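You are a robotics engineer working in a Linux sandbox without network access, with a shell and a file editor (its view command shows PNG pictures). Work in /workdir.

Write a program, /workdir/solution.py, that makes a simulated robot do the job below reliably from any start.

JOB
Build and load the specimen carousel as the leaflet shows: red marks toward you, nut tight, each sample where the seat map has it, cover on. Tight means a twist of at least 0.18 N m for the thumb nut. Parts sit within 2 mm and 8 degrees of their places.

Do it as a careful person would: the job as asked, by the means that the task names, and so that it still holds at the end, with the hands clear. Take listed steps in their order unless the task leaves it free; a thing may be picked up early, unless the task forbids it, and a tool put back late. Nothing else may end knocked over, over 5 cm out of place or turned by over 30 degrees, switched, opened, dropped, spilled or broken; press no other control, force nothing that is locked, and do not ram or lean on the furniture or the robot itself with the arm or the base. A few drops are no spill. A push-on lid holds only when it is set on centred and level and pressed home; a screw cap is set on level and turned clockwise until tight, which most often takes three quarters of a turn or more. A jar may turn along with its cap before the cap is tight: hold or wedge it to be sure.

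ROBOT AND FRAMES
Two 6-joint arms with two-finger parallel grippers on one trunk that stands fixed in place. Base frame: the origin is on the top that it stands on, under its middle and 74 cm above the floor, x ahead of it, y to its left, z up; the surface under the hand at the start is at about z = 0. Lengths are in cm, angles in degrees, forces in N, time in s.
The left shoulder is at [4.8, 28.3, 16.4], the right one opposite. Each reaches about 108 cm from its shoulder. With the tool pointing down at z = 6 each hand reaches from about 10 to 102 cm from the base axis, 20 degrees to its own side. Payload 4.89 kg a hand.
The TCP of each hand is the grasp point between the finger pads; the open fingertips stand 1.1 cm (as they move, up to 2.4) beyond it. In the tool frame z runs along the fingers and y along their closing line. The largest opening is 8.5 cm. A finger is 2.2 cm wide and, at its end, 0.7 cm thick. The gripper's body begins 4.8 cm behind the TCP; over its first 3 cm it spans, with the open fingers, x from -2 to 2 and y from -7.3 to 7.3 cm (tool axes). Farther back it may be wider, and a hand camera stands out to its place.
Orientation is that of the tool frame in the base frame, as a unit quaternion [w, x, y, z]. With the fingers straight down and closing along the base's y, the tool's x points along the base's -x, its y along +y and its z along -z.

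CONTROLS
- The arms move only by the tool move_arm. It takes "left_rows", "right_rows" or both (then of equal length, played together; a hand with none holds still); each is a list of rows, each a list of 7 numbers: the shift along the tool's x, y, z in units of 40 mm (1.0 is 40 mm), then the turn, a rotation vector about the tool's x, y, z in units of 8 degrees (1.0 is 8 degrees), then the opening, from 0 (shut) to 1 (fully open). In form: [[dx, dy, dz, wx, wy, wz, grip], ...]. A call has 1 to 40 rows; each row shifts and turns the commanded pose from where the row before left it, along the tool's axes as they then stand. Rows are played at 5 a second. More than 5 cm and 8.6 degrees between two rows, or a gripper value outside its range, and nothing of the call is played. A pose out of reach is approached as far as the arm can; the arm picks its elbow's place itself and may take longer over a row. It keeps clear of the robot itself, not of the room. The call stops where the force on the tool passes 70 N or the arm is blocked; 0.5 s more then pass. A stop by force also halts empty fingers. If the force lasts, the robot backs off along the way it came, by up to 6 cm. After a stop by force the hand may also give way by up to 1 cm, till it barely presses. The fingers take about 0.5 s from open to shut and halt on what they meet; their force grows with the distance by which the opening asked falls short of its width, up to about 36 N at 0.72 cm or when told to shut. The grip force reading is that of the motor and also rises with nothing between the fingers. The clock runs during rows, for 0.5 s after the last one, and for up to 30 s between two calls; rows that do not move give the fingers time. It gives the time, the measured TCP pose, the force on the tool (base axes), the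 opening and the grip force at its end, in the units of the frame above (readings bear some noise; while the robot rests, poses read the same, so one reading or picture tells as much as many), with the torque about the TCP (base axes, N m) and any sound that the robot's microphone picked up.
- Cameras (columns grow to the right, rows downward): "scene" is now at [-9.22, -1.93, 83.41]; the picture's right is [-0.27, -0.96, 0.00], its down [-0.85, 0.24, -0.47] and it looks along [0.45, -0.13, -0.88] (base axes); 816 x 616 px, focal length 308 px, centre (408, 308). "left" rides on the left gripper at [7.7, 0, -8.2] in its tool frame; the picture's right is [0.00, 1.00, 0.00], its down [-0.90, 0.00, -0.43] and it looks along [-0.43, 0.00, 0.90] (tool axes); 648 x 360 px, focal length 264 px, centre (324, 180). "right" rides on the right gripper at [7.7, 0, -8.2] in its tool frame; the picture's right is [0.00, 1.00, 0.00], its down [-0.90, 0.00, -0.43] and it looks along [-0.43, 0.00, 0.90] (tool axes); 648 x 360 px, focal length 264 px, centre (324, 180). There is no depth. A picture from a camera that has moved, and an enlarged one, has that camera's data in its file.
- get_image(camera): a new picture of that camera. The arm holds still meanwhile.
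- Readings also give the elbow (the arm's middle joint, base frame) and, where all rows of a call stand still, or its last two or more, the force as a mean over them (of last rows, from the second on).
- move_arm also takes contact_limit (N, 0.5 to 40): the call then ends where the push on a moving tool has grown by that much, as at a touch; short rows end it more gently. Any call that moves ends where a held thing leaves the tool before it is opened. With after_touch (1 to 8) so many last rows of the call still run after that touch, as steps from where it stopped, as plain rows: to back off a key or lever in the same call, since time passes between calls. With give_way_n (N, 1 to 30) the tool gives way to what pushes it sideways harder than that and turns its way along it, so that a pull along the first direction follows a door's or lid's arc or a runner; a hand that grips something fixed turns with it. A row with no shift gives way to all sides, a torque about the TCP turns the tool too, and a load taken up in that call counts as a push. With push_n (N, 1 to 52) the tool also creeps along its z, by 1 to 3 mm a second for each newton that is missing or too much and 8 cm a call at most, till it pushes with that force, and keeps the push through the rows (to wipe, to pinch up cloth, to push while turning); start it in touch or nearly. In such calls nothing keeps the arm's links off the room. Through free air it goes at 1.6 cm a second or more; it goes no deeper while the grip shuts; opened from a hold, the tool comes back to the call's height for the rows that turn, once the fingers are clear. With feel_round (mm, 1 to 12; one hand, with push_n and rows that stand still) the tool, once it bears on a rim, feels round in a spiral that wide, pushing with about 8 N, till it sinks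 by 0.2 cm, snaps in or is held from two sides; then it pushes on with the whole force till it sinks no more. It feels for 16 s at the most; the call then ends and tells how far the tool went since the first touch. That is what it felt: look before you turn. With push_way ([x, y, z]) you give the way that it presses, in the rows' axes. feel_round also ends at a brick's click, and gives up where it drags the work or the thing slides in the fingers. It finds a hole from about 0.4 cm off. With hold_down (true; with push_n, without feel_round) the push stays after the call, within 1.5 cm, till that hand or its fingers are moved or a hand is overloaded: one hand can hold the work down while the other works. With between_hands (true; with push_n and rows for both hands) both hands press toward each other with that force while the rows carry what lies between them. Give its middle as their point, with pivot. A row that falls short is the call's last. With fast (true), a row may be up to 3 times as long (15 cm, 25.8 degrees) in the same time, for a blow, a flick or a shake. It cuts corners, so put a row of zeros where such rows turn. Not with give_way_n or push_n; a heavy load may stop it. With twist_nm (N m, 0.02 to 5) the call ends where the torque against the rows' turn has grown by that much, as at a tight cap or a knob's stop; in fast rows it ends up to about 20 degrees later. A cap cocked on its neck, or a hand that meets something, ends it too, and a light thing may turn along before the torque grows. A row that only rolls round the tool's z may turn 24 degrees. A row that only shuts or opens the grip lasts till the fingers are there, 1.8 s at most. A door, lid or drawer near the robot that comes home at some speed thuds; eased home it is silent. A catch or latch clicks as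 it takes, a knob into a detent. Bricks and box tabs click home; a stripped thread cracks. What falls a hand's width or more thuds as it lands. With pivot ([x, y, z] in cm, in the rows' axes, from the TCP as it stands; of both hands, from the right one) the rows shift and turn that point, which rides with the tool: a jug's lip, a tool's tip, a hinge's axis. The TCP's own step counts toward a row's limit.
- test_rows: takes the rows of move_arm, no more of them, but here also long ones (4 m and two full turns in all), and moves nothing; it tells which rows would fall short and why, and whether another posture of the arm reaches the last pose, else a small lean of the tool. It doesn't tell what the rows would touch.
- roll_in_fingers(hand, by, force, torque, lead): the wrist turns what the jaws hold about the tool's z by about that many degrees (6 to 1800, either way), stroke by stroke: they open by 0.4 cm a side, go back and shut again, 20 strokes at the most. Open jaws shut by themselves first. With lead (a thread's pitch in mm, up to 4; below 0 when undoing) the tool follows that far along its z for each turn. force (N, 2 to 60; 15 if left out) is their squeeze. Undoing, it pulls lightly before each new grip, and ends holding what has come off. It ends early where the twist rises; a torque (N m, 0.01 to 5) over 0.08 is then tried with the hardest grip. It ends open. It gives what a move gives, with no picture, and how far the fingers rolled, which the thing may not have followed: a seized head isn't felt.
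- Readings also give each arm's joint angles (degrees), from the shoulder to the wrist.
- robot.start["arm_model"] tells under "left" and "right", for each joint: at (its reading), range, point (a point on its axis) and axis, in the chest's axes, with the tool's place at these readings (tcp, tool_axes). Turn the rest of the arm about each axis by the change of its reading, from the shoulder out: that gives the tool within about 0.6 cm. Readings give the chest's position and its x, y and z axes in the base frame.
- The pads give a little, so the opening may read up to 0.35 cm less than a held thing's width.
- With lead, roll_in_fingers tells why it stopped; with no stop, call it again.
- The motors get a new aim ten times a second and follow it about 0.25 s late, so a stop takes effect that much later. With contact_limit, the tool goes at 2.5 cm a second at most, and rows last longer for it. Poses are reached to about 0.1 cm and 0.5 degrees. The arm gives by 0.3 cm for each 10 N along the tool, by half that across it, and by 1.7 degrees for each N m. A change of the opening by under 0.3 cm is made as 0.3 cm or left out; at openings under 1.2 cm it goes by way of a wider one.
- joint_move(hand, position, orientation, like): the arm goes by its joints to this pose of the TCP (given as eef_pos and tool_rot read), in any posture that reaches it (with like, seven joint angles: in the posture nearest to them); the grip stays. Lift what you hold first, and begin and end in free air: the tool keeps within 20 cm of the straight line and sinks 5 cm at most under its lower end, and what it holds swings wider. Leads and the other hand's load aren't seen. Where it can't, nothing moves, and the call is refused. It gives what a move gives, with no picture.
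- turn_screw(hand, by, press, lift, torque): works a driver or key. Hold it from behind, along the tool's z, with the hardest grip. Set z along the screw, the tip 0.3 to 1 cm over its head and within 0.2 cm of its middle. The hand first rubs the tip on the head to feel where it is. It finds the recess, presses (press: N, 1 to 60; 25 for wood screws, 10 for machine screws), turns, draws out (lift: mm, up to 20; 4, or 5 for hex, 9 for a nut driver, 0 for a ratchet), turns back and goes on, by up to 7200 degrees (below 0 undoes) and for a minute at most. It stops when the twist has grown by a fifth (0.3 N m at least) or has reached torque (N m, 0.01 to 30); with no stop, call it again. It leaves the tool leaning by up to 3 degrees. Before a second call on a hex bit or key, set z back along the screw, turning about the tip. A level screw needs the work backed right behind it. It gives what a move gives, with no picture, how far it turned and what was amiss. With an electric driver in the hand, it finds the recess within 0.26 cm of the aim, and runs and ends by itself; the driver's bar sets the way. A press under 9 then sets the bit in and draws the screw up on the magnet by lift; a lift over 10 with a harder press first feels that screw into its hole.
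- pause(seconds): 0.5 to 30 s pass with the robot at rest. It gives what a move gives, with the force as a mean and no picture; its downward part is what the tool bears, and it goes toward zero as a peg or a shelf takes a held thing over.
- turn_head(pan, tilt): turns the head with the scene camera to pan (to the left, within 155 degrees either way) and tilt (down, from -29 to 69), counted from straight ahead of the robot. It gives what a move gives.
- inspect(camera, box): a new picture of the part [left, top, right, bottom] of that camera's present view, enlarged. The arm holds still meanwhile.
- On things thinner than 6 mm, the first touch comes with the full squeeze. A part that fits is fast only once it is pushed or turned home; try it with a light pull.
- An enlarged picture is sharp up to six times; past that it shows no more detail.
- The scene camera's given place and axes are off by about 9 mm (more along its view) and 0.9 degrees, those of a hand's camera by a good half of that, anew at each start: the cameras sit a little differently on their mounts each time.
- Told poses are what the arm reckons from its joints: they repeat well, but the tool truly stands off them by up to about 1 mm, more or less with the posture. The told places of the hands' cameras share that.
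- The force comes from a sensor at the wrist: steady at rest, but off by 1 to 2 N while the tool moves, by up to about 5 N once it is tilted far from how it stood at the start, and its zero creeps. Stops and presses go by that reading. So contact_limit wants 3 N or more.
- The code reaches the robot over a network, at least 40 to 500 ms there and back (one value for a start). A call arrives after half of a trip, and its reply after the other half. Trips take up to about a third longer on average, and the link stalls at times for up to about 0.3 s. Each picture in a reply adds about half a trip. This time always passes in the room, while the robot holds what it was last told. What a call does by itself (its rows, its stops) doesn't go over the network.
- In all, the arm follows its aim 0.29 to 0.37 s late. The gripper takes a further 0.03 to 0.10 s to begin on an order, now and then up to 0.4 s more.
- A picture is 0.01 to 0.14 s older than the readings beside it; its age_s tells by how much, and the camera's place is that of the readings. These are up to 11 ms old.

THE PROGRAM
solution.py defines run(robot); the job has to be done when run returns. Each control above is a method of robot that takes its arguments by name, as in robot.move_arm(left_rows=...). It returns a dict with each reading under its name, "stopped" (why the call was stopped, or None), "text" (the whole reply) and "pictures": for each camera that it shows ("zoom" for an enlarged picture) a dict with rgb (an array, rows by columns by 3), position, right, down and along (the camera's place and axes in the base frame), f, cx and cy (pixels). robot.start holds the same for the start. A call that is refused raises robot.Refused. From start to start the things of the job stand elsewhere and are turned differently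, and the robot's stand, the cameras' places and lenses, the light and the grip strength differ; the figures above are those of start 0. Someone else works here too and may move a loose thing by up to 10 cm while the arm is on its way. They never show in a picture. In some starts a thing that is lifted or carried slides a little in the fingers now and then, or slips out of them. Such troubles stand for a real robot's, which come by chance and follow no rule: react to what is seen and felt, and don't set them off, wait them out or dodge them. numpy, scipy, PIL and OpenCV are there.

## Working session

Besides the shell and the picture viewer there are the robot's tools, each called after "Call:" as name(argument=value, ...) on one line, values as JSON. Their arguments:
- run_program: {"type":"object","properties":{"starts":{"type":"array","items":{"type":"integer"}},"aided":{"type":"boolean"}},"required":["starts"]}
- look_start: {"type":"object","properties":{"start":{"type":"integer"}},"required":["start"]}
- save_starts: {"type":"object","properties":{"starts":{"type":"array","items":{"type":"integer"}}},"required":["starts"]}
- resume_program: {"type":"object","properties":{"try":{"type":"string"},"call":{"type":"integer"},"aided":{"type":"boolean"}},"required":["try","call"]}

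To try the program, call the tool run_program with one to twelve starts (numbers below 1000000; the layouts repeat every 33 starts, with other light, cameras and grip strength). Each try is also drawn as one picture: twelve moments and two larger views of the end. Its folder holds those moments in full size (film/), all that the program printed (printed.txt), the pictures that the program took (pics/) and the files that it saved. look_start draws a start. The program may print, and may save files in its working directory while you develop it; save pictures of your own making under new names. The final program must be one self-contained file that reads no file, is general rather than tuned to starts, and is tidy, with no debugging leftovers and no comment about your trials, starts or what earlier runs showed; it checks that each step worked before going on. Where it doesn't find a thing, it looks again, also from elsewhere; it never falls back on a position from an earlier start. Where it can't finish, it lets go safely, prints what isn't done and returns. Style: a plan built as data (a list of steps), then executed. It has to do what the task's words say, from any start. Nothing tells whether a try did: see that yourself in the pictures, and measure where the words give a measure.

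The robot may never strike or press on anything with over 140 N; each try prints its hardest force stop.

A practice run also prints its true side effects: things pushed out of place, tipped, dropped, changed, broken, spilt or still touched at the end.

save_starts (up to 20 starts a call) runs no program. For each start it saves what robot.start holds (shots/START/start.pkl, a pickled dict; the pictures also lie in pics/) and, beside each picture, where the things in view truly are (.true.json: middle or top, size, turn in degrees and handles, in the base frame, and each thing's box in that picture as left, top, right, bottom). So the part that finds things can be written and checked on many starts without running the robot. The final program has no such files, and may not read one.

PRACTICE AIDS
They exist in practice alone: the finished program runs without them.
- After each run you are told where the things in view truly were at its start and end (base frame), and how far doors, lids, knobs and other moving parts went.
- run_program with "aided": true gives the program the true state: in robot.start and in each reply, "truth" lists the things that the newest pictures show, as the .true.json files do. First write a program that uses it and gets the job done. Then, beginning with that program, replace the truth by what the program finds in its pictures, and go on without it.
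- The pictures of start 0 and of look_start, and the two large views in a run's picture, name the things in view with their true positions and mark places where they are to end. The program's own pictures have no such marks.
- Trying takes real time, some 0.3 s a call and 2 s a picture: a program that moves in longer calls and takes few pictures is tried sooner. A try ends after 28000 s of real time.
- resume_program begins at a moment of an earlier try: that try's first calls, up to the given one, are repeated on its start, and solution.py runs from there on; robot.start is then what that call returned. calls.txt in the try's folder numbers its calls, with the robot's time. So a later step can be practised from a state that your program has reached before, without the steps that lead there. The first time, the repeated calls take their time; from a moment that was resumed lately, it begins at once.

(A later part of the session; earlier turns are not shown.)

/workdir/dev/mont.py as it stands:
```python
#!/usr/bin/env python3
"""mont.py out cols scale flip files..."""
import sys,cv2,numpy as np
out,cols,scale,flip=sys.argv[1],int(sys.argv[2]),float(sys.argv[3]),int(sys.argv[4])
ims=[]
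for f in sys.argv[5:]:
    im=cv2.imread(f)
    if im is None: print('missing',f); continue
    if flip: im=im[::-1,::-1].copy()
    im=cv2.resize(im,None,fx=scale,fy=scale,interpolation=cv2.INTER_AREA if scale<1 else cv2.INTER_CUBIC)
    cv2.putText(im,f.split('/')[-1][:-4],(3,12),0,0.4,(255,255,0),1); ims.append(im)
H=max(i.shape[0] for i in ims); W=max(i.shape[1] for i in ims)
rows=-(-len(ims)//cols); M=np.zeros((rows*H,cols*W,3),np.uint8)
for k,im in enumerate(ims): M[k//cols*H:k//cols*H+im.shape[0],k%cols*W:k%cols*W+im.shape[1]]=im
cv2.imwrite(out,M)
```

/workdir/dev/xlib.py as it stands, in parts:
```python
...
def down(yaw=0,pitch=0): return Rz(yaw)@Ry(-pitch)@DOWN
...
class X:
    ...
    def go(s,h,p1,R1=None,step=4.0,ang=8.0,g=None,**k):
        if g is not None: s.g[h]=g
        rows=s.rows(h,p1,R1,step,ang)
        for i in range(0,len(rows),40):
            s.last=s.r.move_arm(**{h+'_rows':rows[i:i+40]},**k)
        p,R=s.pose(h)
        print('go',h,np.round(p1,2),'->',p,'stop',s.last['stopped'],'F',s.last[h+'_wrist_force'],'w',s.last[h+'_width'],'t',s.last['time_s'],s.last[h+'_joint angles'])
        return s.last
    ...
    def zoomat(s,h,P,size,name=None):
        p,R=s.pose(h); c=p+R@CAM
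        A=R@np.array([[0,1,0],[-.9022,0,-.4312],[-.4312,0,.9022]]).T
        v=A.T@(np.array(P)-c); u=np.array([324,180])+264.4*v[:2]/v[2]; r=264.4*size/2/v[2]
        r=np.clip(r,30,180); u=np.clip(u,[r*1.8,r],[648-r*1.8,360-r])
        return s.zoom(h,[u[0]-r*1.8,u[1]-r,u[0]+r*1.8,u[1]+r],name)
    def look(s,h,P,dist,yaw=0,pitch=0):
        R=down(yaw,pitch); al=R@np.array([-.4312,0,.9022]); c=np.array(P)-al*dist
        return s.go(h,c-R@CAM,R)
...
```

View /tmp/m0.png

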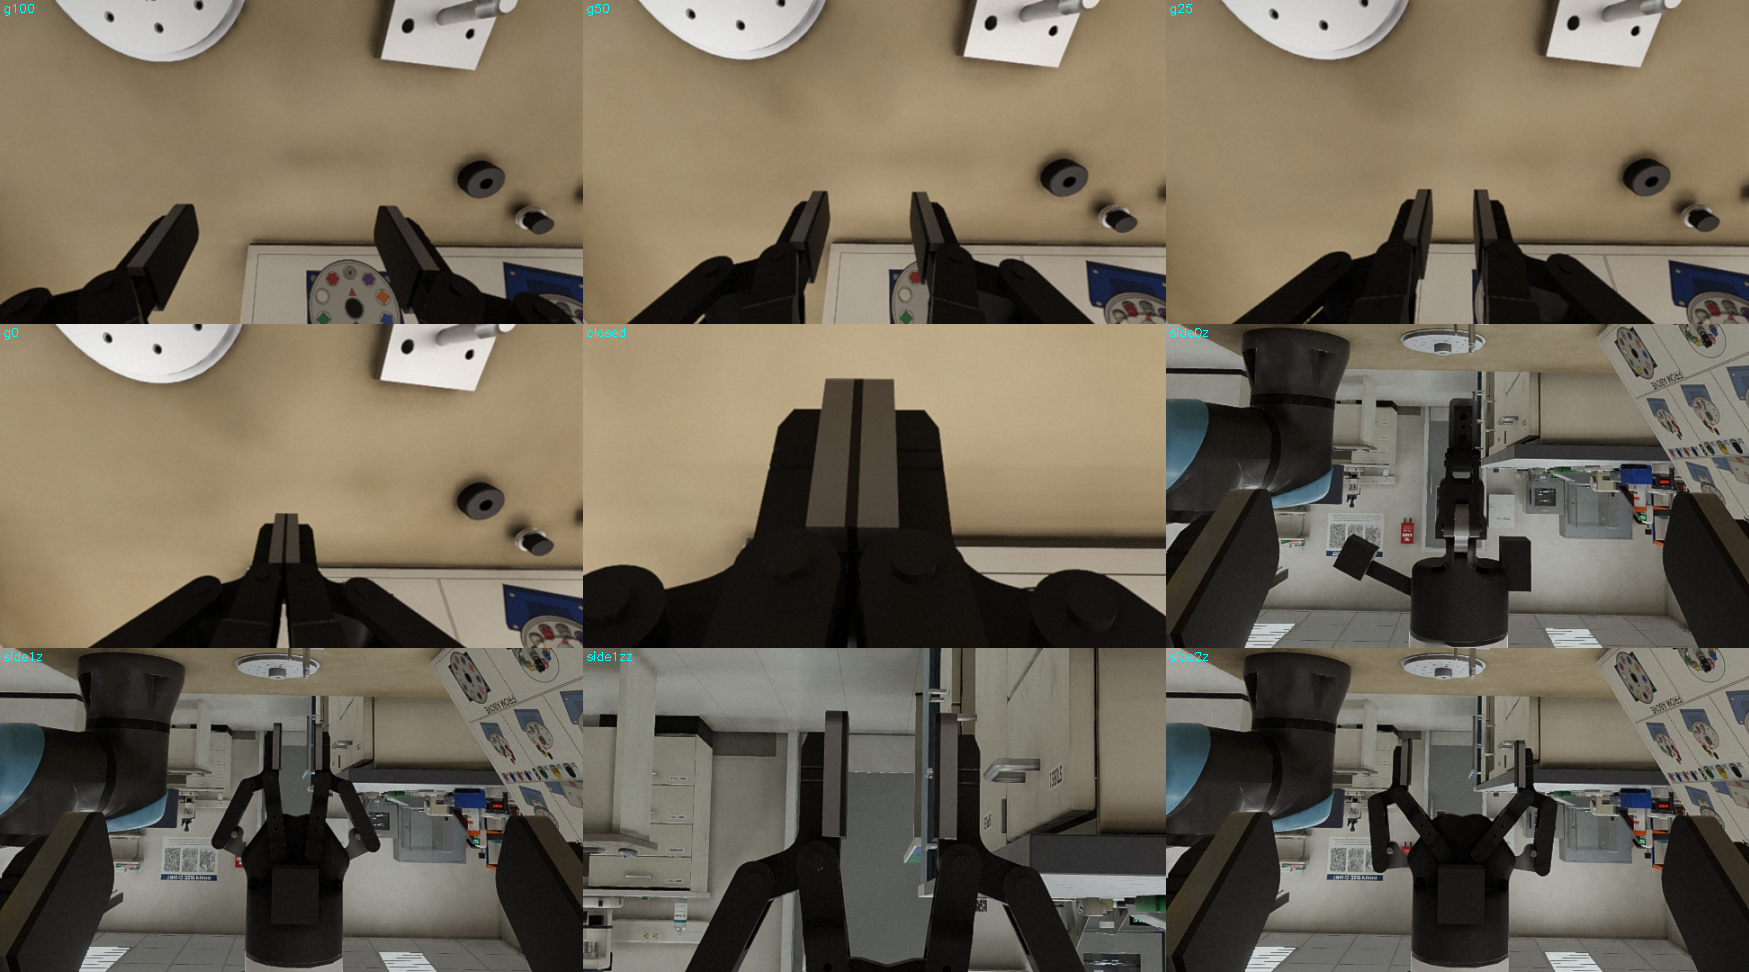

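```bash
cd /workdir
python3 -c "
import pickle,numpy as np,sys
sys.path.insert(0,'dev')
from xlib import *
for h in ('left','right'):
  o=[]
  for s in range(40):
    d=pickle.load(open(f'shots/{s}/start.pkl','rb')); p=d['pictures'][h]; R=np.array(d['arm_model'][h]['tool_axes']).T
    o.append(np.r_[R.T@(p['position']-d[h+'_eef_pos']),R.T@p['along'],d['chest position'],d['arm_model'][h]['point'][0]])
  print(np.round(np.mean(o,0),4),np.round(np.std(o,0),4))
"
cat > solution.py <<'EOF'
import sys,os; sys.path.insert(0,'/workdir/dev')
from xlib import *
def run(robot):
    x=X(robot); h='right'
    T={t['name'].split()[0]:t['centre'] for t in robot.start['truth']}
    T['stand']=[26.5,-6,2]; T['block']=[26.5,17,1]
    def shots(h,tag,L):
        for n,size in L: x.zoomat(h,T[n],size,f'{n}_{h}_{tag}')
    x.go(h,[30,-14,33],down(0,0))
    for k,(yaw,pitch,d) in enumerate([(0,0,22),(60,0,24),(120,-20,22),(60,30,28),(0,30,28),(-70,0,22),(-120,10,26)]):
        x.look(h,T['stand'],d,yaw,pitch); shots(h,k,[('stand',12),('height',3.5),('azurite',3),('alumina',3)])
    x.look(h,[33,-30,2],34,-90,0)
    for k,(yaw,pitch,d) in enumerate([(-90,0,24),(-90,35,30),(-170,0,26),(-20,0,26)]):
        x.look(h,[31,-30,2],d,yaw,pitch); shots(h,k,[('stage',8),('stub',14)])
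    x.look(h,[38,-12,1],28,0,0)
    for k,(yaw,pitch,d) in enumerate([(0,0,19),(0,35,26),(50,10,21),(-50,10,21)]):
        x.look(h,[41,-10,1],d,yaw,pitch); shots(h,k,[('thumb',3.5),('graphite',3),('rhodonite',3),('fluorite',3)])
    x.go(h,[35,-20,33],down(0,0)); x.go(h,[40,-40,33],down(0,0))
    h='left'
    x.go(h,[32,18,30],down(0,0))
    for k,(yaw,pitch,d) in enumerate([(0,0,26),(0,30,30),(-70,0,26),(60,0,26)]):
        x.look(h,[36,15,2],d,yaw,pitch); shots(h,k,[('dust',15),('block',18)])
    x.go(h,[25,10,20],down(0,0))
    for k,(yaw,pitch,d) in enumerate([(0,0,22),(-60,0,24),(-120,-20,22),(-60,30,28),(70,0,22)]):
        x.look(h,T['stand'],d,yaw,pitch); shots(h,k,[('stand',12)])
    x.go(h,[25,10,20],down(90,0))
    for k,(yaw,pitch,d) in enumerate([(120,0,24),(130,25,28),(170,10,26)]):
        x.look(h,[18,16,1],d,yaw,pitch); shots(h,k,[('sulphur',3),('beam',3),('garnet',3),('malachite',3)])
EOF
```

```text
[ 7.69670e+00 -3.70000e-03 -8.18520e+00 -4.30200e-01 -2.00000e-04
  9.02700e-01 -5.00000e-04 -8.00000e-04  1.64015e+01  6.00000e+00
  4.20000e+01  0.00000e+00] [0.0846 0.0875 0.0226 0.0009 0.0009 0.0004 0.0107 0.0101 0.0104 0.
 0.     0.    ]
[ 7.69510e+00  5.10000e-03 -8.17960e+00 -4.30200e-01 -2.00000e-04
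  9.02700e-01 -5.00000e-04 -8.00000e-04  1.64015e+01  6.00000e+00
 -4.20000e+01  0.00000e+00] [0.0634 0.0589 0.0334 0.0008 0.0008 0.0004 0.0107 0.0101 0.0104 0.
 0.     0.    ]
```

Call:
run_program(starts=[0], aided=true)

```text
start 0: the program ran to its end; ended at 83 s after 112 calls; force stops 0; side effects: none; picture: runs/007_start0/film.png
truly, at the start (base frame, cm): stage shuttle middle [30.9, -24.0, 2.8], turned 84.0 degrees; height sleeve middle [23.5, -14.8, 0.6], turned -154.0 degrees; stub turret middle [27.2, -39.8, 1.0], turned -11.0 degrees; beam current cup middle [18.6, 30.8, 1.0], turned 172.0 degrees; garnet sample middle [9.1, 8.6, 1.0], turned 59.0 degrees; alumina sample middle [16.6, -4.1, 1.0], turned 29.0 degrees; malachite sample middle [9.1, 24.8, 1.0], turned 47.0 degrees; sulphur sample middle [15.6, 18.6, 1.0], turned 151.0 degrees; graphite sample middle [44.1, -13.4, 1.0], turned -17.0 degrees; rhodonite sample middle [42.5, -8.8, 1.0], turned -91.0 degrees; azurite sample middle [33.9, -5.8, 1.0], turned -110.0 degrees; carnelian sample middle [37.0, 29.2, 1.0], turned -49.0 degrees; fluorite sample middle [40.9, 0.0, 1.0], turned 97.0 degrees; dust cover middle [39.6, 15.2, 2.7], turned -87.0 degrees; thumb nut middle [41.1, -18.0, 0.6], turned 47.0 degrees; seat map middle [57.4, 24.4, 12.8], turned -93.0 degrees
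truly, at the end (base frame, cm): stage shuttle middle [30.9, -24.0, 2.8], turned 84.0 degrees; height sleeve middle [23.5, -14.8, 0.6], turned -154.0 degrees; stub turret middle [27.2, -39.8, 1.0], turned -11.0 degrees; beam current cup middle [18.6, 30.8, 1.0], turned 172.0 degrees; garnet sample middle [9.1, 8.6, 1.0], turned 59.0 degrees; alumina sample middle [16.6, -4.1, 1.0], turned 29.0 degrees; malachite sample middle [9.1, 24.8, 1.0], turned 47.0 degrees; sulphur sample middle [15.6, 18.6, 1.0], turned 151.0 degrees; graphite sample middle [44.1, -13.4, 1.0], turned -17.0 degrees; rhodonite sample middle [42.5, -8.8, 1.0], turned -91.0 degrees; azurite sample middle [33.9, -5.8, 1.0], turned -110.0 degrees; carnelian sample middle [37.0, 29.2, 1.0], turned -49.0 degrees; fluorite sample middle [40.9, 0.0, 1.0], turned 97.0 degrees; dust cover middle [39.6, 15.2, 2.7], turned -87.0 degrees; thumb nut middle [41.1, -18.0, 0.6], turned 47.0 degrees; stub storage block middle [26.5, 17.0, 0.8], turned -90.0 degrees
7, 138.4, 85.5, -28.0]
go right [38.94 -7.55 11.35] -> [38.93 -7.53 11.31] stop None F [0.5, -0.5, 0.4] w 8.53 t 43.9 [35.3, 6.9, 0.0, 120.2, 128.2, 100.2, 85.2]
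go right [ 35 -20  33] -> [ 34.98 -19.97  33.02] stop None F [0.4, 0.0, -0.2] w 8.53 t 46.4 [15.6, -21.0, 0.0, 109.3, 88.0, 89.9, 15.5]
go right [ 40 -40  33] -> [ 40.04 -39.98  33.11] stop None F [0.1, 0.1, -0.2] w 8.53 t 48.2 [-19.8, -24.8, 0.0, 111.4, 86.7, 90.0, -19.8]
go left [32 18 30] -> [32.02 18.01 29.98] stop None F [0.3, -0.2, -0.1] w 8.53 t 49.9 [20.5, -22.8, 0.0, 114.9, 92.2, 90.1, 20.5]
go left [32.49 15.   17.26] -> [32.42 14.98 17.27] stop None F [-0.2, -0.3, -0.2] w 8.53 t 51.4 [24.9, -14.1, 0.0, 128.4, 114.2, 90.0, 24.8]
go left [22.03 15.   15.72] -> [22.02 15.   15.75] stop None F [1.2, 0.9, 0.6] w 8.53 t 53.1 [52.4, -26.1, 0.0, 149.0, 142.6, 113.4, 48.3]
go left [34.8  18.3  17.26] -> [34.8  18.38 17.16] stop None F [-0.2, -0.9, -0.9] w 8.53 t 56.0 [18.3, -14.8, 0.0, 128.9, 113.8, 90.1, -51.6]
go left [34.24 11.96 17.26] -> [34.28 11.9  17.37] stop None F [-0.5, 0.1, 0.1] w 8.53 t 60.2 [27.9, -8.4, 0.0, 123.8, 115.2, 90.0, 88.0]
go left [25 10 20] -> [24.97 10.07 19.95] stop None F [0.3, -0.2, -0.6] w 8.53 t 62.7 [38.4, -17.1, 0.0, 126.3, 109.7, 90.3, 38.3]
go left [24.71 -6.   13.65] -> [24.72 -6.   13.65] stop None F [0.3, -0.3, 0.3] w 8.53 t 64.3 [53.5, 8.7, 0.0, 112.9, 121.3, 89.8, 53.5]
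go left [25.18 -3.71 15.45] -> [25.2  -3.68 15.44] stop None F [-0.2, -0.3, -0.7] w 8.53 t 66.7 [51.6, 4.7, 0.0, 114.4, 119.1, 90.1, -8.3]
go left [25.35 -8.   13.56] -> [25.37 -8.05 13.65] stop None F [-0.5, 0.1, 0.8] w 8.53 t 69.1 [61.9, 18.0, 0.0, 100.4, 107.9, 106.7, -56.6]
go left [20.34  4.67 14.59] -> [20.28  4.69 14.6 ] stop None F [0.7, 0.4, -0.6] w 8.53 t 71.9 [44.7, -18.2, 0.0, 149.8, 160.5, 82.7, -13.1]
go left [25.89 -7.68 13.65] -> [25.93 -7.72 13.71] stop None F [-0.9, 0.4, 0.2] w 8.53 t 76.0 [53.6, 11.2, 0.0, 109.7, 120.9, 89.9, 123.6]
go left [25 10 20] -> [24.95  9.99 19.9 ] stop None F [0.0, -0.7, -0.6] w 8.53 t 77.8 [38.0, -17.0, 0.0, 126.4, 109.6, 89.7, 127.8]
go left [19.32 13.71 14.45] -> [19.33 13.75 14.5 ] stop None F [0.3, 0.2, 0.2] w 8.53 t 79.3 [39.6, -23.9, 0.0, 138.9, 115.0, 90.3, 159.7]
go left [25.18  7.44 14.61] -> [25.19  7.39 14.54] stop None F [-0.9, -0.5, 0.1] w 8.53 t 81.2 [43.1, 5.3, 0.0, 112.0, 92.5, 92.9, 173.7]
go left [24.01 14.94 15.42] -> [25.21  8.19 14.64] stop None F [-1.0, -0.4, -0.1] w 8.53 t 82.4 [41.5, 3.4, 0.0, 114.0, 93.7, 91.9, 175.4]
```

```bash
cd /workdir/runs/007_start0; ../../dev/mont.py /tmp/m0.png 3 1 0 stand_right_3.png stage_right_1.png stub_right_1.png thumb_right_1.png graphite_right_1.png fluorite_right_1.png beam_left_1.png sulphur_left_1.png garnet_left_1.png alumina_right_4.png block_left_0.png dust_left_1.png
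```

```text
(no output)
```

View /tmp/m0.png

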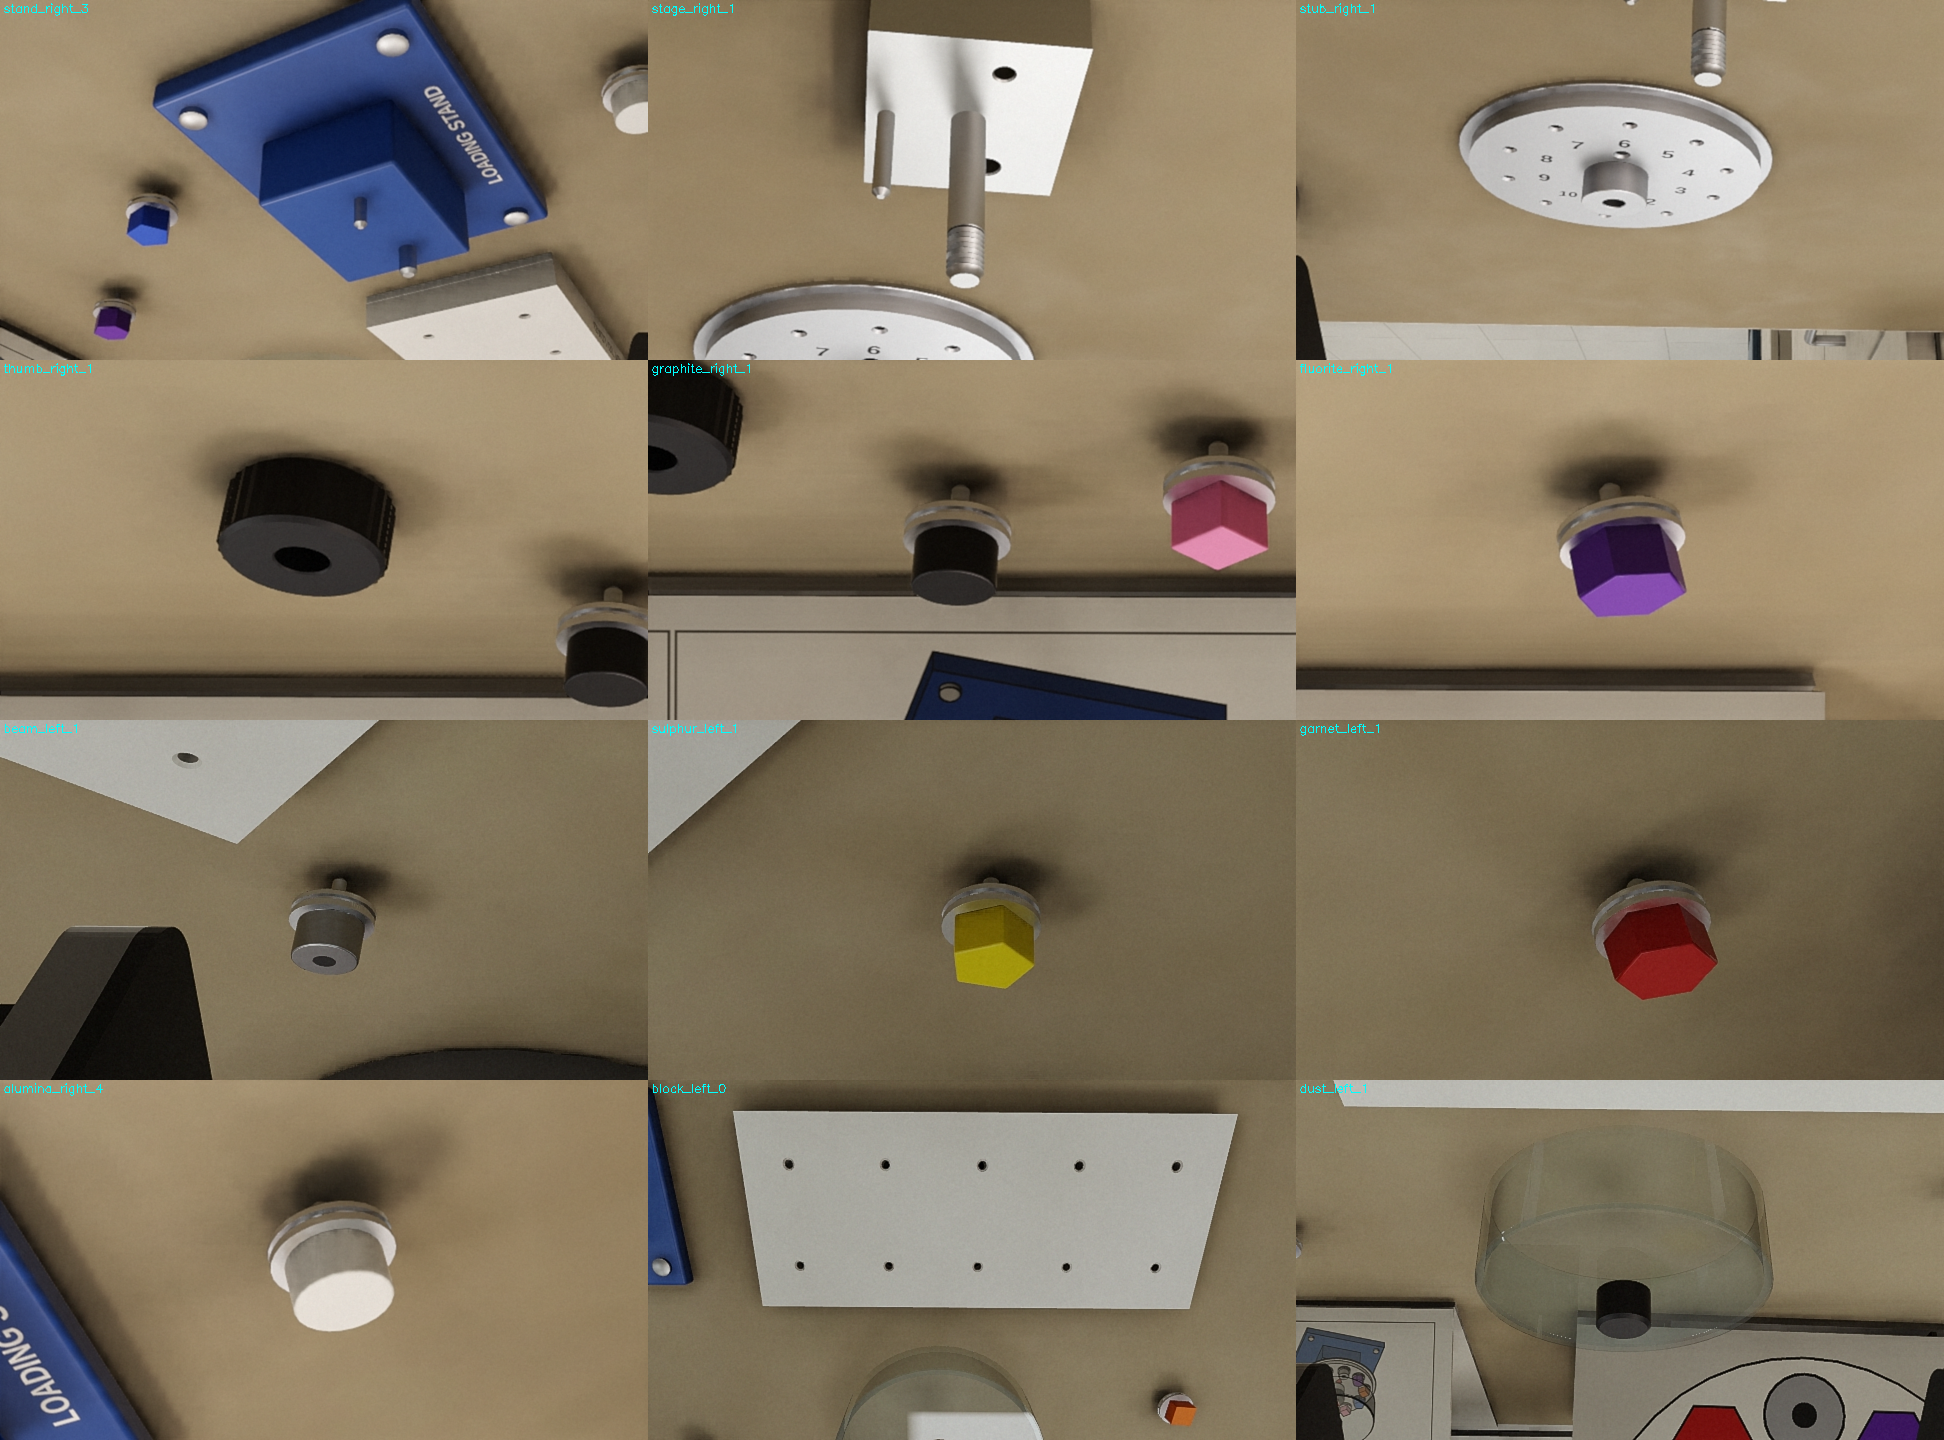

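```bash
mkdir -p /workdir/src; cd /workdir; cat > src/10_geom.py <<'EOF'
# ---------------------------------------------------------------- geometry
# Lengths are in cm and angles in degrees. A pose is a 4 x 4 matrix.

UP = np.array([0.0, 0.0, 1.0])


def unit(v):
    v = np.asarray(v, float)
    return v / np.maximum(np.linalg.norm(v, axis=-1, keepdims=True), 1e-12)


def wrap(angle, period=360.0):
    return (angle + period / 2) % period - period / 2


def heading(v):
    return math.degrees(math.atan2(v[1], v[0]))


def bearing(angle):
    return np.array([math.cos(math.radians(angle)), math.sin(math.radians(angle)), 0.0])


def turn(axis, angle=1.0):
    """Rotation matrix for the rotation vector axis * angle."""
    return cv2.Rodrigues(np.radians(np.asarray(axis, float) * angle))[0]


def turn_vector(rotation):
    return np.degrees(Rotation.from_matrix(rotation).as_rotvec())


def pose_of(point=(0, 0, 0), rotation=None):
    pose = np.eye(4)
    pose[:3, 3] = point
    if rotation is not None:
        pose[:3, :3] = rotation
    return pose


def upright(point, yaw=0.0):
    return pose_of(point, turn(UP, yaw))


def inverse(pose):
    return pose_of(-pose[:3, :3].T @ pose[:3, 3], pose[:3, :3].T)


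def place(pose, points):
    return np.asarray(points, float) @ pose[:3, :3].T + pose[:3, 3]


def shifted(pose, by):
    return pose_of(pose[:3, 3] + by, pose[:3, :3])


def lifted(pose, by):
    return shifted(pose, UP * by)


def swung(pose, about, rotation):
    """The pose turned about a point."""
    return pose_of(about + rotation @ (pose[:3, 3] - about), rotation @ pose[:3, :3])


def yaw_of(pose):
    return heading(pose[:3, 0])


def tilt_of(pose):
    return math.degrees(math.acos(np.clip(pose[2, 2], -1, 1)))


def gap(a, b):
    return float(np.linalg.norm(np.asarray(a)[:2] - np.asarray(b)[:2]))


def circle(radius, count, at=(0, 0)):
    angles = np.arange(count) * 2 * np.pi / count
    return np.c_[np.cos(angles), np.sin(angles)] * radius + at


def rectangle(half_x, half_y, at=(0, 0)):
    return np.array([[1, 1], [-1, 1], [-1, -1], [1, -1]]) * [half_x, half_y] + np.array(at, float)


class Shape:
    """A part as upright convex prisms and the edges that show on them."""

    def __init__(self, spacing):
        self.spacing = spacing
        self.planes, self.corners, self.barrels = [], [], []
        self.points, self.tangents = np.zeros((0, 3)), np.zeros((0, 3))

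    def line(self, start, end):
        start, end = np.array(start, float), np.array(end, float)
        count = max(2, int(np.linalg.norm(end - start) / self.spacing))
        along = np.linspace(0.08, 0.92, count)[:, None]
        self.points = np.vstack([self.points, start + along * (end - start)])
        self.tangents = np.vstack([self.tangents, np.tile(unit(end - start), (count, 1))])
        return self

    def outline(self, corners, z):
        for a, b in zip(corners, np.roll(corners, -1, 0)):
            self.line([*a, z], [*b, z])
        return self

    def ring(self, radius, z, at=(0, 0)):
        count = max(14, int(2 * np.pi * radius / self.spacing))
        spokes = circle(1, count)
        self.points = np.vstack([self.points, np.c_[spokes * radius + at, np.full(count, z)]])
        self.tangents = np.vstack([self.tangents, np.c_[-spokes[:, 1], spokes[:, 0], np.zeros(count)]])
        return self

    def solid(self, corners, low, high):
        sides = np.roll(corners, -1, 0) - corners
        normals = unit(np.c_[sides[:, 1], -sides[:, 0], np.zeros(len(sides))])
        offsets = np.sum(normals[:, :2] * corners, 1)
        self.planes.append(np.vstack([np.c_[normals, offsets], [0, 0, 1, high], [0, 0, -1, -low]]))
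        self.corners.append(np.vstack([np.c_[corners, np.full(len(corners), z)] for z in (low, high)]))
        return self

    def prism(self, corners, low, high, foot=True):
        self.solid(corners, low, high).outline(corners, high)
        if foot:
            self.outline(corners, low)
        for corner in corners:
            self.line([*corner, low], [*corner, high])
        return self

    def barrel(self, radius, low, high, at=(0, 0), foot=True, top=True):
        self.solid(circle(radius, 24 if radius > 0.5 else 12, at), low, high)
        self.barrels.append((np.array(at, float), radius, low, high))
        for z, shown in ((low, foot), (high, top)):
            if shown:
                self.ring(radius, z, at)
        return self

    def edges(self, eye):
        """Edge points and their directions, with the outlines of round parts as seen from eye."""
        points, tangents = [self.points], [self.tangents]
        for at, radius, low, high in self.barrels:
            count = int((high - low) / self.spacing)
            half = math.degrees(math.acos(min(1.0, radius / max(gap(eye, at), 1e-6))))
            for side in (-half, half) if count and half > 30 else ():
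                foot = np.r_[at, 0] + radius * bearing(heading(eye[:2] - at) + side)
                points.append(foot + np.outer(low + (np.arange(count) + 0.5) / count * (high - low), UP))
                tangents.append(np.tile(UP, (count, 1)))
        return np.vstack(points), np.vstack(tangents)

    def hides(self, points, eye, grown=-0.012):
        """Which of the points the solids hide from eye, all in the shape's own frame."""
        hidden = np.zeros(len(points), bool)
        for planes in self.planes:
            depth = planes[:, 3] + grown - points @ planes[:, :3].T
            rate = (eye - points) @ planes[:, :3].T
            crossing = depth / np.where(np.abs(rate) < 1e-9, 1e-9, rate)
            enters = np.where(rate < 0, crossing, 0).max(1)
            leaves = np.where(rate >= 0, crossing, 1).min(1)
            hidden |= np.maximum(enters, 0) < np.minimum(leaves, 1)
        return hidden
EOF
cat > src/30_view.py <<'EOF'
# ---------------------------------------------------------------- fitting shapes to pictures

class View:
    """A picture with its pinhole camera. The mount corrects the camera's told pose."""

    def __init__(self, picture, mount=None, blockers=()):
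        self.rgb = np.asarray(picture["rgb"], np.float32)
        axes = np.array([picture["right"], picture["down"], picture["along"]], float).T
        self.told = pose_of(picture["position"], Rotation.from_matrix(axes).as_matrix())
        self.mount = np.eye(4) if mount is None else mount
        self.f = float(picture["f"])
        self.centre = np.array([picture["cx"], picture["cy"]], float) - 0.5
        self.size = np.array(self.rgb.shape[1::-1])
        self.blockers = list(blockers)
        self.blurs = {}

    @property
    def pose(self):
        return self.told @ self.mount

    @property
    def eye(self):
        return self.pose[:3, 3]

    def project(self, points):
        local = place(inverse(self.pose), points)
        return self.centre + self.f * local[..., :2] / np.maximum(local[..., 2:], 1e-3)

    def scale(self, point):
        """Pixels to a cm at that point."""
        return self.f / max(place(inverse(self.pose), point)[2], 1e-3)

    def on_level(self, pixels, z):
        flat = (np.asarray(pixels, float) - self.centre) / self.f
        rays = np.concatenate([flat, np.ones_like(flat[..., :1])], -1) @ self.pose[:3, :3].T
        return self.eye + rays * (z - self.eye[2]) / np.minimum(rays[..., 2:], -1e-3)

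    def shows(self, points, margin=2.0):
        """Which points lie in the picture and behind none of the known blockers."""
        points = np.atleast_2d(points)
        pixels = self.project(points)
        clear = np.all((pixels >= margin) & (pixels <= self.size - 1 - margin), 1)
        for shape, pose in self.blockers:
            back = inverse(pose)
            clear[clear] = ~shape.hides(place(back, points[clear]), place(back, self.eye), 0.04)
        return clear

    def read(self, pixels, blur=0.7):
        """Colours at pixel positions, given as an array of rows by columns by 2."""
        level = max(0, round(2 * math.log2(blur / 0.7)))
        if level not in self.blurs:
            self.blurs[level] = cv2.GaussianBlur(self.rgb, (0, 0), 0.7 * 2 ** (level / 2))
        return cv2.remap(self.blurs[level], pixels.astype(np.float32), None, cv2.INTER_LINEAR,
                         borderMode=cv2.BORDER_REPLICATE)

    def colours(self, points, blur=0.7):
        return self.read(self.project(points)[None], blur)[0]

    def visible_edges(self, shape, pose):
        eye = place(inverse(pose), self.eye)
        points, tangents = shape.edges(eye)
        seen = ~shape.hides(points, eye)
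        points, tangents = place(pose, points[seen]), tangents[seen] @ pose[:3, :3].T
        seen = self.shows(points) if len(points) else np.zeros(0, bool)
        return points[seen], tangents[seen]

    def match(self, points, tangents, reach):
        """For each edge point: its normal in the picture, the way to the nearest clear edge, and that edge's strength."""
        pixels = self.project(points)
        along = unit(self.project(points + 0.01 * tangents) - pixels)
        normals = along[:, ::-1] * [1, -1]
        step = max(0.5, reach / 10)
        offsets = np.arange(-12, 13) * step
        across = pixels[:, None] + normals[:, None] * offsets[:, None]
        profile = sum(self.read(across + along[:, None] * side * max(1.0, step), 0.8 * step)
                      for side in (-1.5, 0, 1.5)) / 3
        profile = 16 * np.sqrt(profile + 4)
        slope = np.linalg.norm(profile[:, 2:] - profile[:, :-2], axis=2) / min(2 * step, 2.0)
        before, here, after = slope[:, :-2], slope[:, 1:-1], slope[:, 2:]
        merit = np.where((here >= before) & (here > after), np.sqrt(here), 0)
        merit = merit * np.exp(-0.5 * (offsets[2:-2] / (0.6 * reach)) ** 2)
        rows, best = np.arange(len(points)), merit.argmax(1)
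        before, here, after = before[rows, best], here[rows, best], after[rows, best]
        fraction = np.clip(0.5 * (before - after) / np.minimum(before - 2 * here + after, -1e-6), -1, 1)
        strength = np.where(merit[rows, best] > 0, here ** 2 / (here ** 2 + 16), 0)
        return normals, offsets[2:-2][best] + fraction * step, strength

    def slopes(self, points, normals):
        """How far each edge point moves along its normal in the picture for a shift of the point."""
        local = place(inverse(self.pose), points)
        inward = -np.sum(normals * local[:, :2], 1) / local[:, 2]
        return (np.c_[normals, inward] * (self.f / local[:, 2:])) @ self.pose[:3, :3].T


def edge_terms(view, shape, pose, reach):
    """Weighted least-squares rows that pull the shape's edges onto the picture's."""
    points, tangents = view.visible_edges(shape, pose)
    if len(points) < 5:
        return np.zeros((0, 3)), np.zeros((0, 3)), np.zeros(0)
    pixels = max(2.0, reach * view.scale(pose[:3, 3]))
    normals, offsets, strength = view.match(points, tangents, pixels)
    spread = pixels / 2.5
    weights = np.sqrt(strength) / (1 + (offsets / (1.3 * spread)) ** 2) / spread
    return points, view.slopes(points, normals) * weights[:, None], offsets * weights


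def agreement(views, shape, pose, tolerance=0.02):
    """The share of the shape's visible edges that the pictures bear out."""
    marks = [np.zeros(1)]
    for view in views:
        points, tangents = view.visible_edges(shape, pose)
        if len(points) >= 5:
            pixels = max(1.0, tolerance * view.scale(pose[:3, 3]))
            _, offsets, strength = view.match(points, tangents, 2.5 * pixels)
            marks.append(strength * np.exp(-0.5 * (offsets / pixels) ** 2))
    marks = np.concatenate(marks)
    return float(marks.sum() / max(len(marks), 30))


def fit(views, shape, pose, reach, shift=(1, 1, 0.001), swing=(0.01, 0.01, 30), finest=0.02, axes=None):
    """Moves the pose till the shape's edges lie on the pictures'.

    shift and swing say how far the first pose may be off, along and about the given axes."""
    axes = np.eye(3) if axes is None else axes
    stiffness = 1 / np.r_[shift, np.radians(swing)] ** 2
    moved = np.zeros(6)
    rounds = int(2.5 * math.log2(max(reach / finest, 1.0))) + 3
    for span in np.maximum(reach * 0.5 ** (np.arange(rounds) / 2.5), finest):
        normal, pull = np.diag(stiffness), -stiffness * moved
        for view in views:
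            points, slopes, offsets = edge_terms(view, shape, pose, span)
            rows = np.c_[slopes @ axes, np.cross(points - pose[:3, 3], slopes) @ axes]
            normal, pull = normal + rows.T @ rows, pull + rows.T @ offsets
        step = np.linalg.solve(normal, pull)
        moved += step
        pose = pose_of(pose[:3, 3] + axes @ step[:3], turn(np.degrees(axes @ step[3:])) @ pose[:3, :3])
    return pose


def calibrate(views, marks, reach):
    """Finds the views' common camera mount together with the places of upright, fixed shapes."""
    mount, poses = views[0].mount, [pose for _, pose in marks]
    stiffness = 1 / np.r_[[1.0] * 3, [0.02] * 3, [3.0, 3.0, 0.003, 0.2] * len(marks)] ** 2
    moved = np.zeros(len(stiffness))
    for span in np.maximum(reach * 0.8 ** np.arange(22), 0.03):
        normal, pull = np.diag(stiffness), -stiffness * moved
        for view in views:
            axes = view.pose[:3, :3]
            for index, (shape, _) in enumerate(marks):
                points, slopes, offsets = edge_terms(view, shape, poses[index], span)
                rows = np.zeros((len(points), len(stiffness)))
                rows[:, :6] = -np.c_[slopes @ axes, np.cross(points - view.eye, slopes) @ axes]
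                rows[:, 6 + 4 * index:10 + 4 * index] = np.c_[
                    slopes, np.cross(points - poses[index][:3, 3], slopes)[:, 2]]
                normal, pull = normal + rows.T @ rows, pull + rows.T @ offsets
        step = np.linalg.solve(normal, pull)
        moved += step
        mount = mount @ pose_of(step[:3], turn(np.degrees(step[3:6])))
        poses = [upright(pose[:3, 3] + part[:3], yaw_of(pose) + math.degrees(part[3]))
                 for pose, part in zip(poses, step[6:].reshape(-1, 4))]
        for view in views:
            view.mount = mount
    return mount, poses
EOF
cat > src/00_head.py <<'EOF'
"""Builds and loads the specimen carousel."""

import math

import cv2
import numpy as np
from scipy.spatial.transform import Rotation
EOF
cat > dev/build.py <<'EOF'
import glob,sys
def source(): return '\n\n'.join(open(f).read().rstrip()+'\n' for f in sorted(glob.glob('/workdir/src/*.py')))
if __name__=='__main__':
    s=source(); open('/workdir/dev/sol.py','w').write(s)
    if len(sys.argv)>1: open('/workdir/solution.py','w').write(s)
EOF
cat > dev/dbg.py <<'EOF'
import sys,json,glob,pickle
sys.path.insert(0,'/workdir/dev')
import build; open('/workdir/dev/sol.py','w').write(build.source())
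from sol import *
np.set_printoptions(suppress=True,precision=3,linewidth=170)
def loadpic(f):
    f=f[:-4] if f.endswith('.png') else f
    d=json.load(open(f+'.json')); d['rgb']=cv2.imread(f+'.png')[...,::-1]; return d
def overlay(view,items,crop=None,zoom=1,flip=False):
    im=cv2.resize(view.rgb.astype(np.uint8)[...,::-1],None,fx=zoom,fy=zoom,interpolation=cv2.INTER_CUBIC)
    for shape,pose in items:
        P,T=view.visible_edges(shape,pose)
        for u in (view.project(P)+0.5)*zoom-0.5: cv2.circle(im,tuple(int(round(a*16)) for a in u),8*(1 if zoom<2 else 2),(0,255,0),-1,cv2.LINE_AA,4)
    if crop is not None:
        P,w,h=crop; u=(view.project(P)*zoom); im=cv2.getRectSubPix(im,(w,h),tuple(map(float,u)))
    return im
def label(im,t):
    im=im.copy(); cv2.putText(im,t,(3,13),0,0.42,(0,0,0),3); cv2.putText(im,t,(3,13),0,0.42,(255,255,0),1); return im
def mont(ims,cols,out='/tmp/m0.png'):
    H=max(i.shape[0] for i in ims); W=max(i.shape[1] for i in ims)
    M=np.zeros((-(-len(ims)//cols)*H,cols*W,3),np.uint8)
    for k,im in enumerate(ims): M[k//cols*H:k//cols*H+im.shape[0],k%cols*W:k%cols*W+im.shape[1]]=im
    cv2.imwrite(out,M)
def truth(s):
    T={}
    for c in ['scene','left','right']:
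        for t in json.load(open(f'/workdir/shots/{s}/pics/000_{c}.true.json'))['things']: T[t['name']]=t
    return T
EOF
cat > dev/m1.py <<'EOF'
from dbg import *
D='/workdir/runs/007_start0/'
def stand(p):
    s=Shape(0.25).prism(rectangle(p[0],p[1]),0,p[2],foot=False).prism(rectangle(p[3],p[4]),p[2],p[5])
    for x in (-1,1):
        for y in (-1,1): s.ring(p[6],p[2]+0.05,(x*p[7],y*p[8]))
    s.barrel(p[9],p[5],p[10],(0,p[11]),foot=False).barrel(p[12],p[5],p[10],(0,-p[11]),foot=False)
    return s
p=[4.5,6,1,2.4,2.9,3.4,.42,3.6,5.1,.28,4.2,1.7,.2]
V=[View(loadpic(f)) for f in sorted(glob.glob(D+'stand_right*png'))]
mont([overlay(v,[(stand(p),upright([26.5,-6,0]))]) for v in V[:6]],3)
EOF
cd dev; python3 m1.py
```

```text
(no output)
```

View /tmp/m0.png

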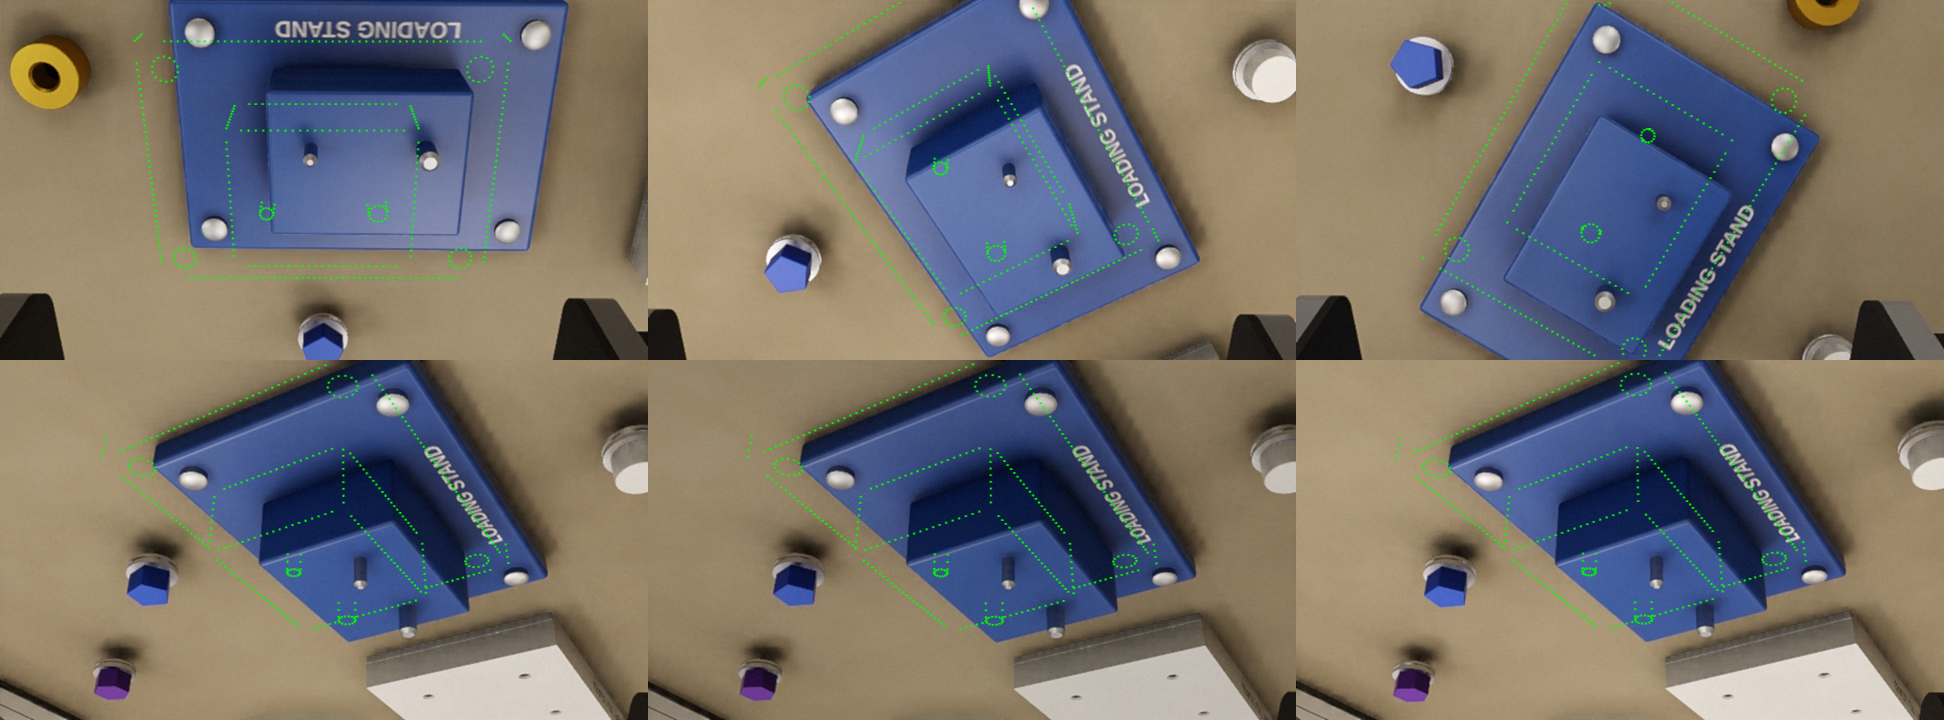

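```bash
cd /workdir/dev; cat > bundle.py <<'EOF'
from dbg import *
def bundle(make,p,groups,reach=0.3,fixed=(),free_mount=True,n=25,fine=0.02,zs=0.003,perview=0.0):
    """groups: list of [views, pose]; each group has own mount. p: dict of dims"""
    names=[k for k in p if k not in fixed]; p=dict(p); N=len(names); G=len(groups)
    allv=[v for g in groups for v in g[0]]
    for it in range(n):
        span=max(fine,reach*0.8**it); sh=make(p); sd=[make({**p,k:p[k]+1e-5}) for k in names]
        M=N+10*G+3*len(allv); A=np.zeros((M,M)); b=np.zeros(M); vi=0
        for gi,(views,pose) in enumerate(groups):
            for v in views:
                eye=place(inverse(pose),v.eye); P,T=sh.edges(eye)
                Pw,Tw=place(pose,P),T@pose[:3,:3].T; ok=~sh.hides(P,eye)&v.shows(Pw); vi+=1
                if ok.sum()<5: continue
                px=max(2,span*v.scale(pose[:3,3])); nr,off,st=v.match(Pw[ok],Tw[ok],px); sp=px/2.5
                w=np.sqrt(st)/(1+(off/(1.3*sp))**2)/sp; S=v.slopes(Pw[ok],nr)*w[:,None]; J=np.zeros((ok.sum(),M))
                for k,s2 in enumerate(sd):
                    P2=s2.edges(eye)[0]
                    if P2.shape==P.shape: J[:,k]=np.sum(S*(((P2-P)/1e-5)[ok]@pose[:3,:3].T),1)
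                o=N+10*gi; J[:,o:o+3]=S; J[:,o+3]=np.cross(Pw[ok]-pose[:3,3],S)[:,2]; ax=v.pose[:3,:3]
                J[:,o+4:o+10]=-np.c_[S@ax,np.cross(Pw[ok]-v.eye,S)@ax]
                o=N+10*G+3*(vi-1); J[:,o:o+3]=-S
                A+=J.T@J; b+=J.T@(off*w)
        pr=np.r_[[0.2]*N,([1,1,zs,.1]+([.5]*3+[.01]*3 if free_mount else [1e-6]*6))*G,[max(perview,1e-6)]*3*len(allv)]
        for k,v in enumerate(allv):
            if not hasattr(v,'off'): v.off=np.zeros(3)
            b[N+10*G+3*k:N+10*G+3*k+3]-=v.off/max(perview,1e-6)**2
        d=np.linalg.solve(A+np.diag(1/pr**2),b)
        for k,nm in enumerate(names): p[nm]+=d[k]
        for gi,g in enumerate(groups):
            e=d[N+10*gi:N+10*gi+10]; e[2]*=(zs>0.004); g[1]=upright(g[1][:3,3]+e[:3],yaw_of(g[1])+np.degrees(e[3]))
            for v in g[0]: v.mount=v.mount@pose_of(e[4:7],turn(np.degrees(e[7:])))
        for k,v in enumerate(allv):
            e=d[N+10*G+3*k:N+10*G+3*k+3]; v.off+=e; v.told=shifted(v.told,e)
    print({k:round(float(x),3) for k,x in p.items()})
    for views,pose in groups:
        m=views[0].mount; print(' pose',pose[:3,3],round(yaw_of(pose),2),'mount',m[:3,3],turn_vector(m[:3,:3]),'agree',[round(agreement([v],make(p),pose),2) for v in views])
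        if perview: print('  off',[v.off.round(2).tolist() for v in views])
    return p
EOF
cat > m1.py <<'EOF'
from bundle import *
D='/workdir/runs/007_start0/'
def stand(p):
    s=Shape(0.2).prism(rectangle(p['bx'],p['by']),0,p['bh']).prism(rectangle(p['kx'],p['ky'],(p['ko'],0)),p['bh'],p['kh'])
    for x in (-1,1):
        for y in (-1,1): s.ring(p['sr'],p['sz'],(x*p['sx'],y*p['sy']))
    s.barrel(p['r1'],p['kh'],p['ph']-p['c'],(p['px'],p['py']),foot=False).barrel(p['r2'],p['kh'],p['ph']-p['c'],(p['px'],-p['py']),foot=False)
    s.ring(p['t1'],p['ph'],(p['px'],p['py'])).ring(p['t2'],p['ph'],(p['px'],-p['py']))
    return s
p=dict(bx=4.5,by=6,bh=1,kx=2.5,ky=3,ko=0,kh=3.4,sr=.42,sz=1.05,sx=3.6,sy=5.1,r1=.28,r2=.2,ph=4.3,c=.12,px=-.6,py=1.8,t1=.16,t2=.08)
R=[View(loadpic(f)) for f in sorted(glob.glob(D+'stand_right*png'))][:4]
L=[View(loadpic(f)) for f in sorted(glob.glob(D+'stand_left*png'))]
G=[[R,upright([25.5,-5,0])],[L,upright([25.5,-5,0])]]
for g in G: g[1]=calibrate(g[0],[(stand(p),g[1])],1.2)[1][0]
p=bundle(stand,p,G,0.3)
p=bundle(stand,p,G,0.1,perview=0.01)
pickle.dump({'right':R[0].mount,'left':L[0].mount},open('/tmp/mounts.pkl','wb'))
mont([overlay(v,[(stand(p),g[1])]) for g in G for v in (g[0][0],g[0][1],g[0][3])],3)
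EOF
python3 m1.py
```

```text
{'bx': 4.426, 'by': 6.039, 'bh': 1.037, 'kx': 2.332, 'ky': 2.958, 'ko': -0.023, 'kh': 3.502, 'sr': 0.445, 'sz': 1.275, 'sx': 3.486, 'sy': 5.172, 'r1': 0.293, 'r2': 0.187, 'ph': 4.347, 'c': -0.054, 'px': -0.602, 'py': 1.69, 't1': 0.247, 't2': 0.132}
 pose [25.434 -4.479  0.004] 0.83 mount [0.19  0.381 0.377] [ 0.489 -0.093 -1.245] agree [0.74, 0.61, 0.75, 0.72]
 pose [25.412 -4.576  0.003] -1.33 mount [-0.087 -0.039  0.296] [ 0.562 -0.529  0.792] agree [0.79, 0.74, 0.82, 0.63, 0.77]
{'bx': 4.445, 'by': 6.065, 'bh': 0.985, 'kx': 2.337, 'ky': 2.984, 'ko': -0.02, 'kh': 3.452, 'sr': 0.448, 'sz': 1.225, 'sx': 3.493, 'sy': 5.185, 'r1': 0.295, 'r2': 0.193, 'ph': 4.32, 'c': -0.028, 'px': -0.592, 'py': 1.695, 't1': 0.247, 't2': 0.132}
 pose [25.439 -4.464  0.004] 0.31 mount [0.217 0.258 0.405] [ 0.254 -0.133 -0.763] agree [0.76, 0.75, 0.82, 0.73]
  off [[0.01, 0.02, 0.01], [0.03, -0.02, -0.02], [-0.02, 0.02, -0.01], [-0.02, -0.02, -0.01]]
 pose [25.404 -4.575  0.003] -1.02 mount [-0.158 -0.085  0.262] [ 0.506 -0.343  0.53 ] agree [0.82, 0.74, 0.86, 0.62, 0.8]
  off [[0.0, 0.0, 0.03], [0.0, 0.01, -0.0], [-0.01, -0.02, -0.01], [-0.01, 0.01, -0.02], [0.01, -0.0, -0.01]]
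```

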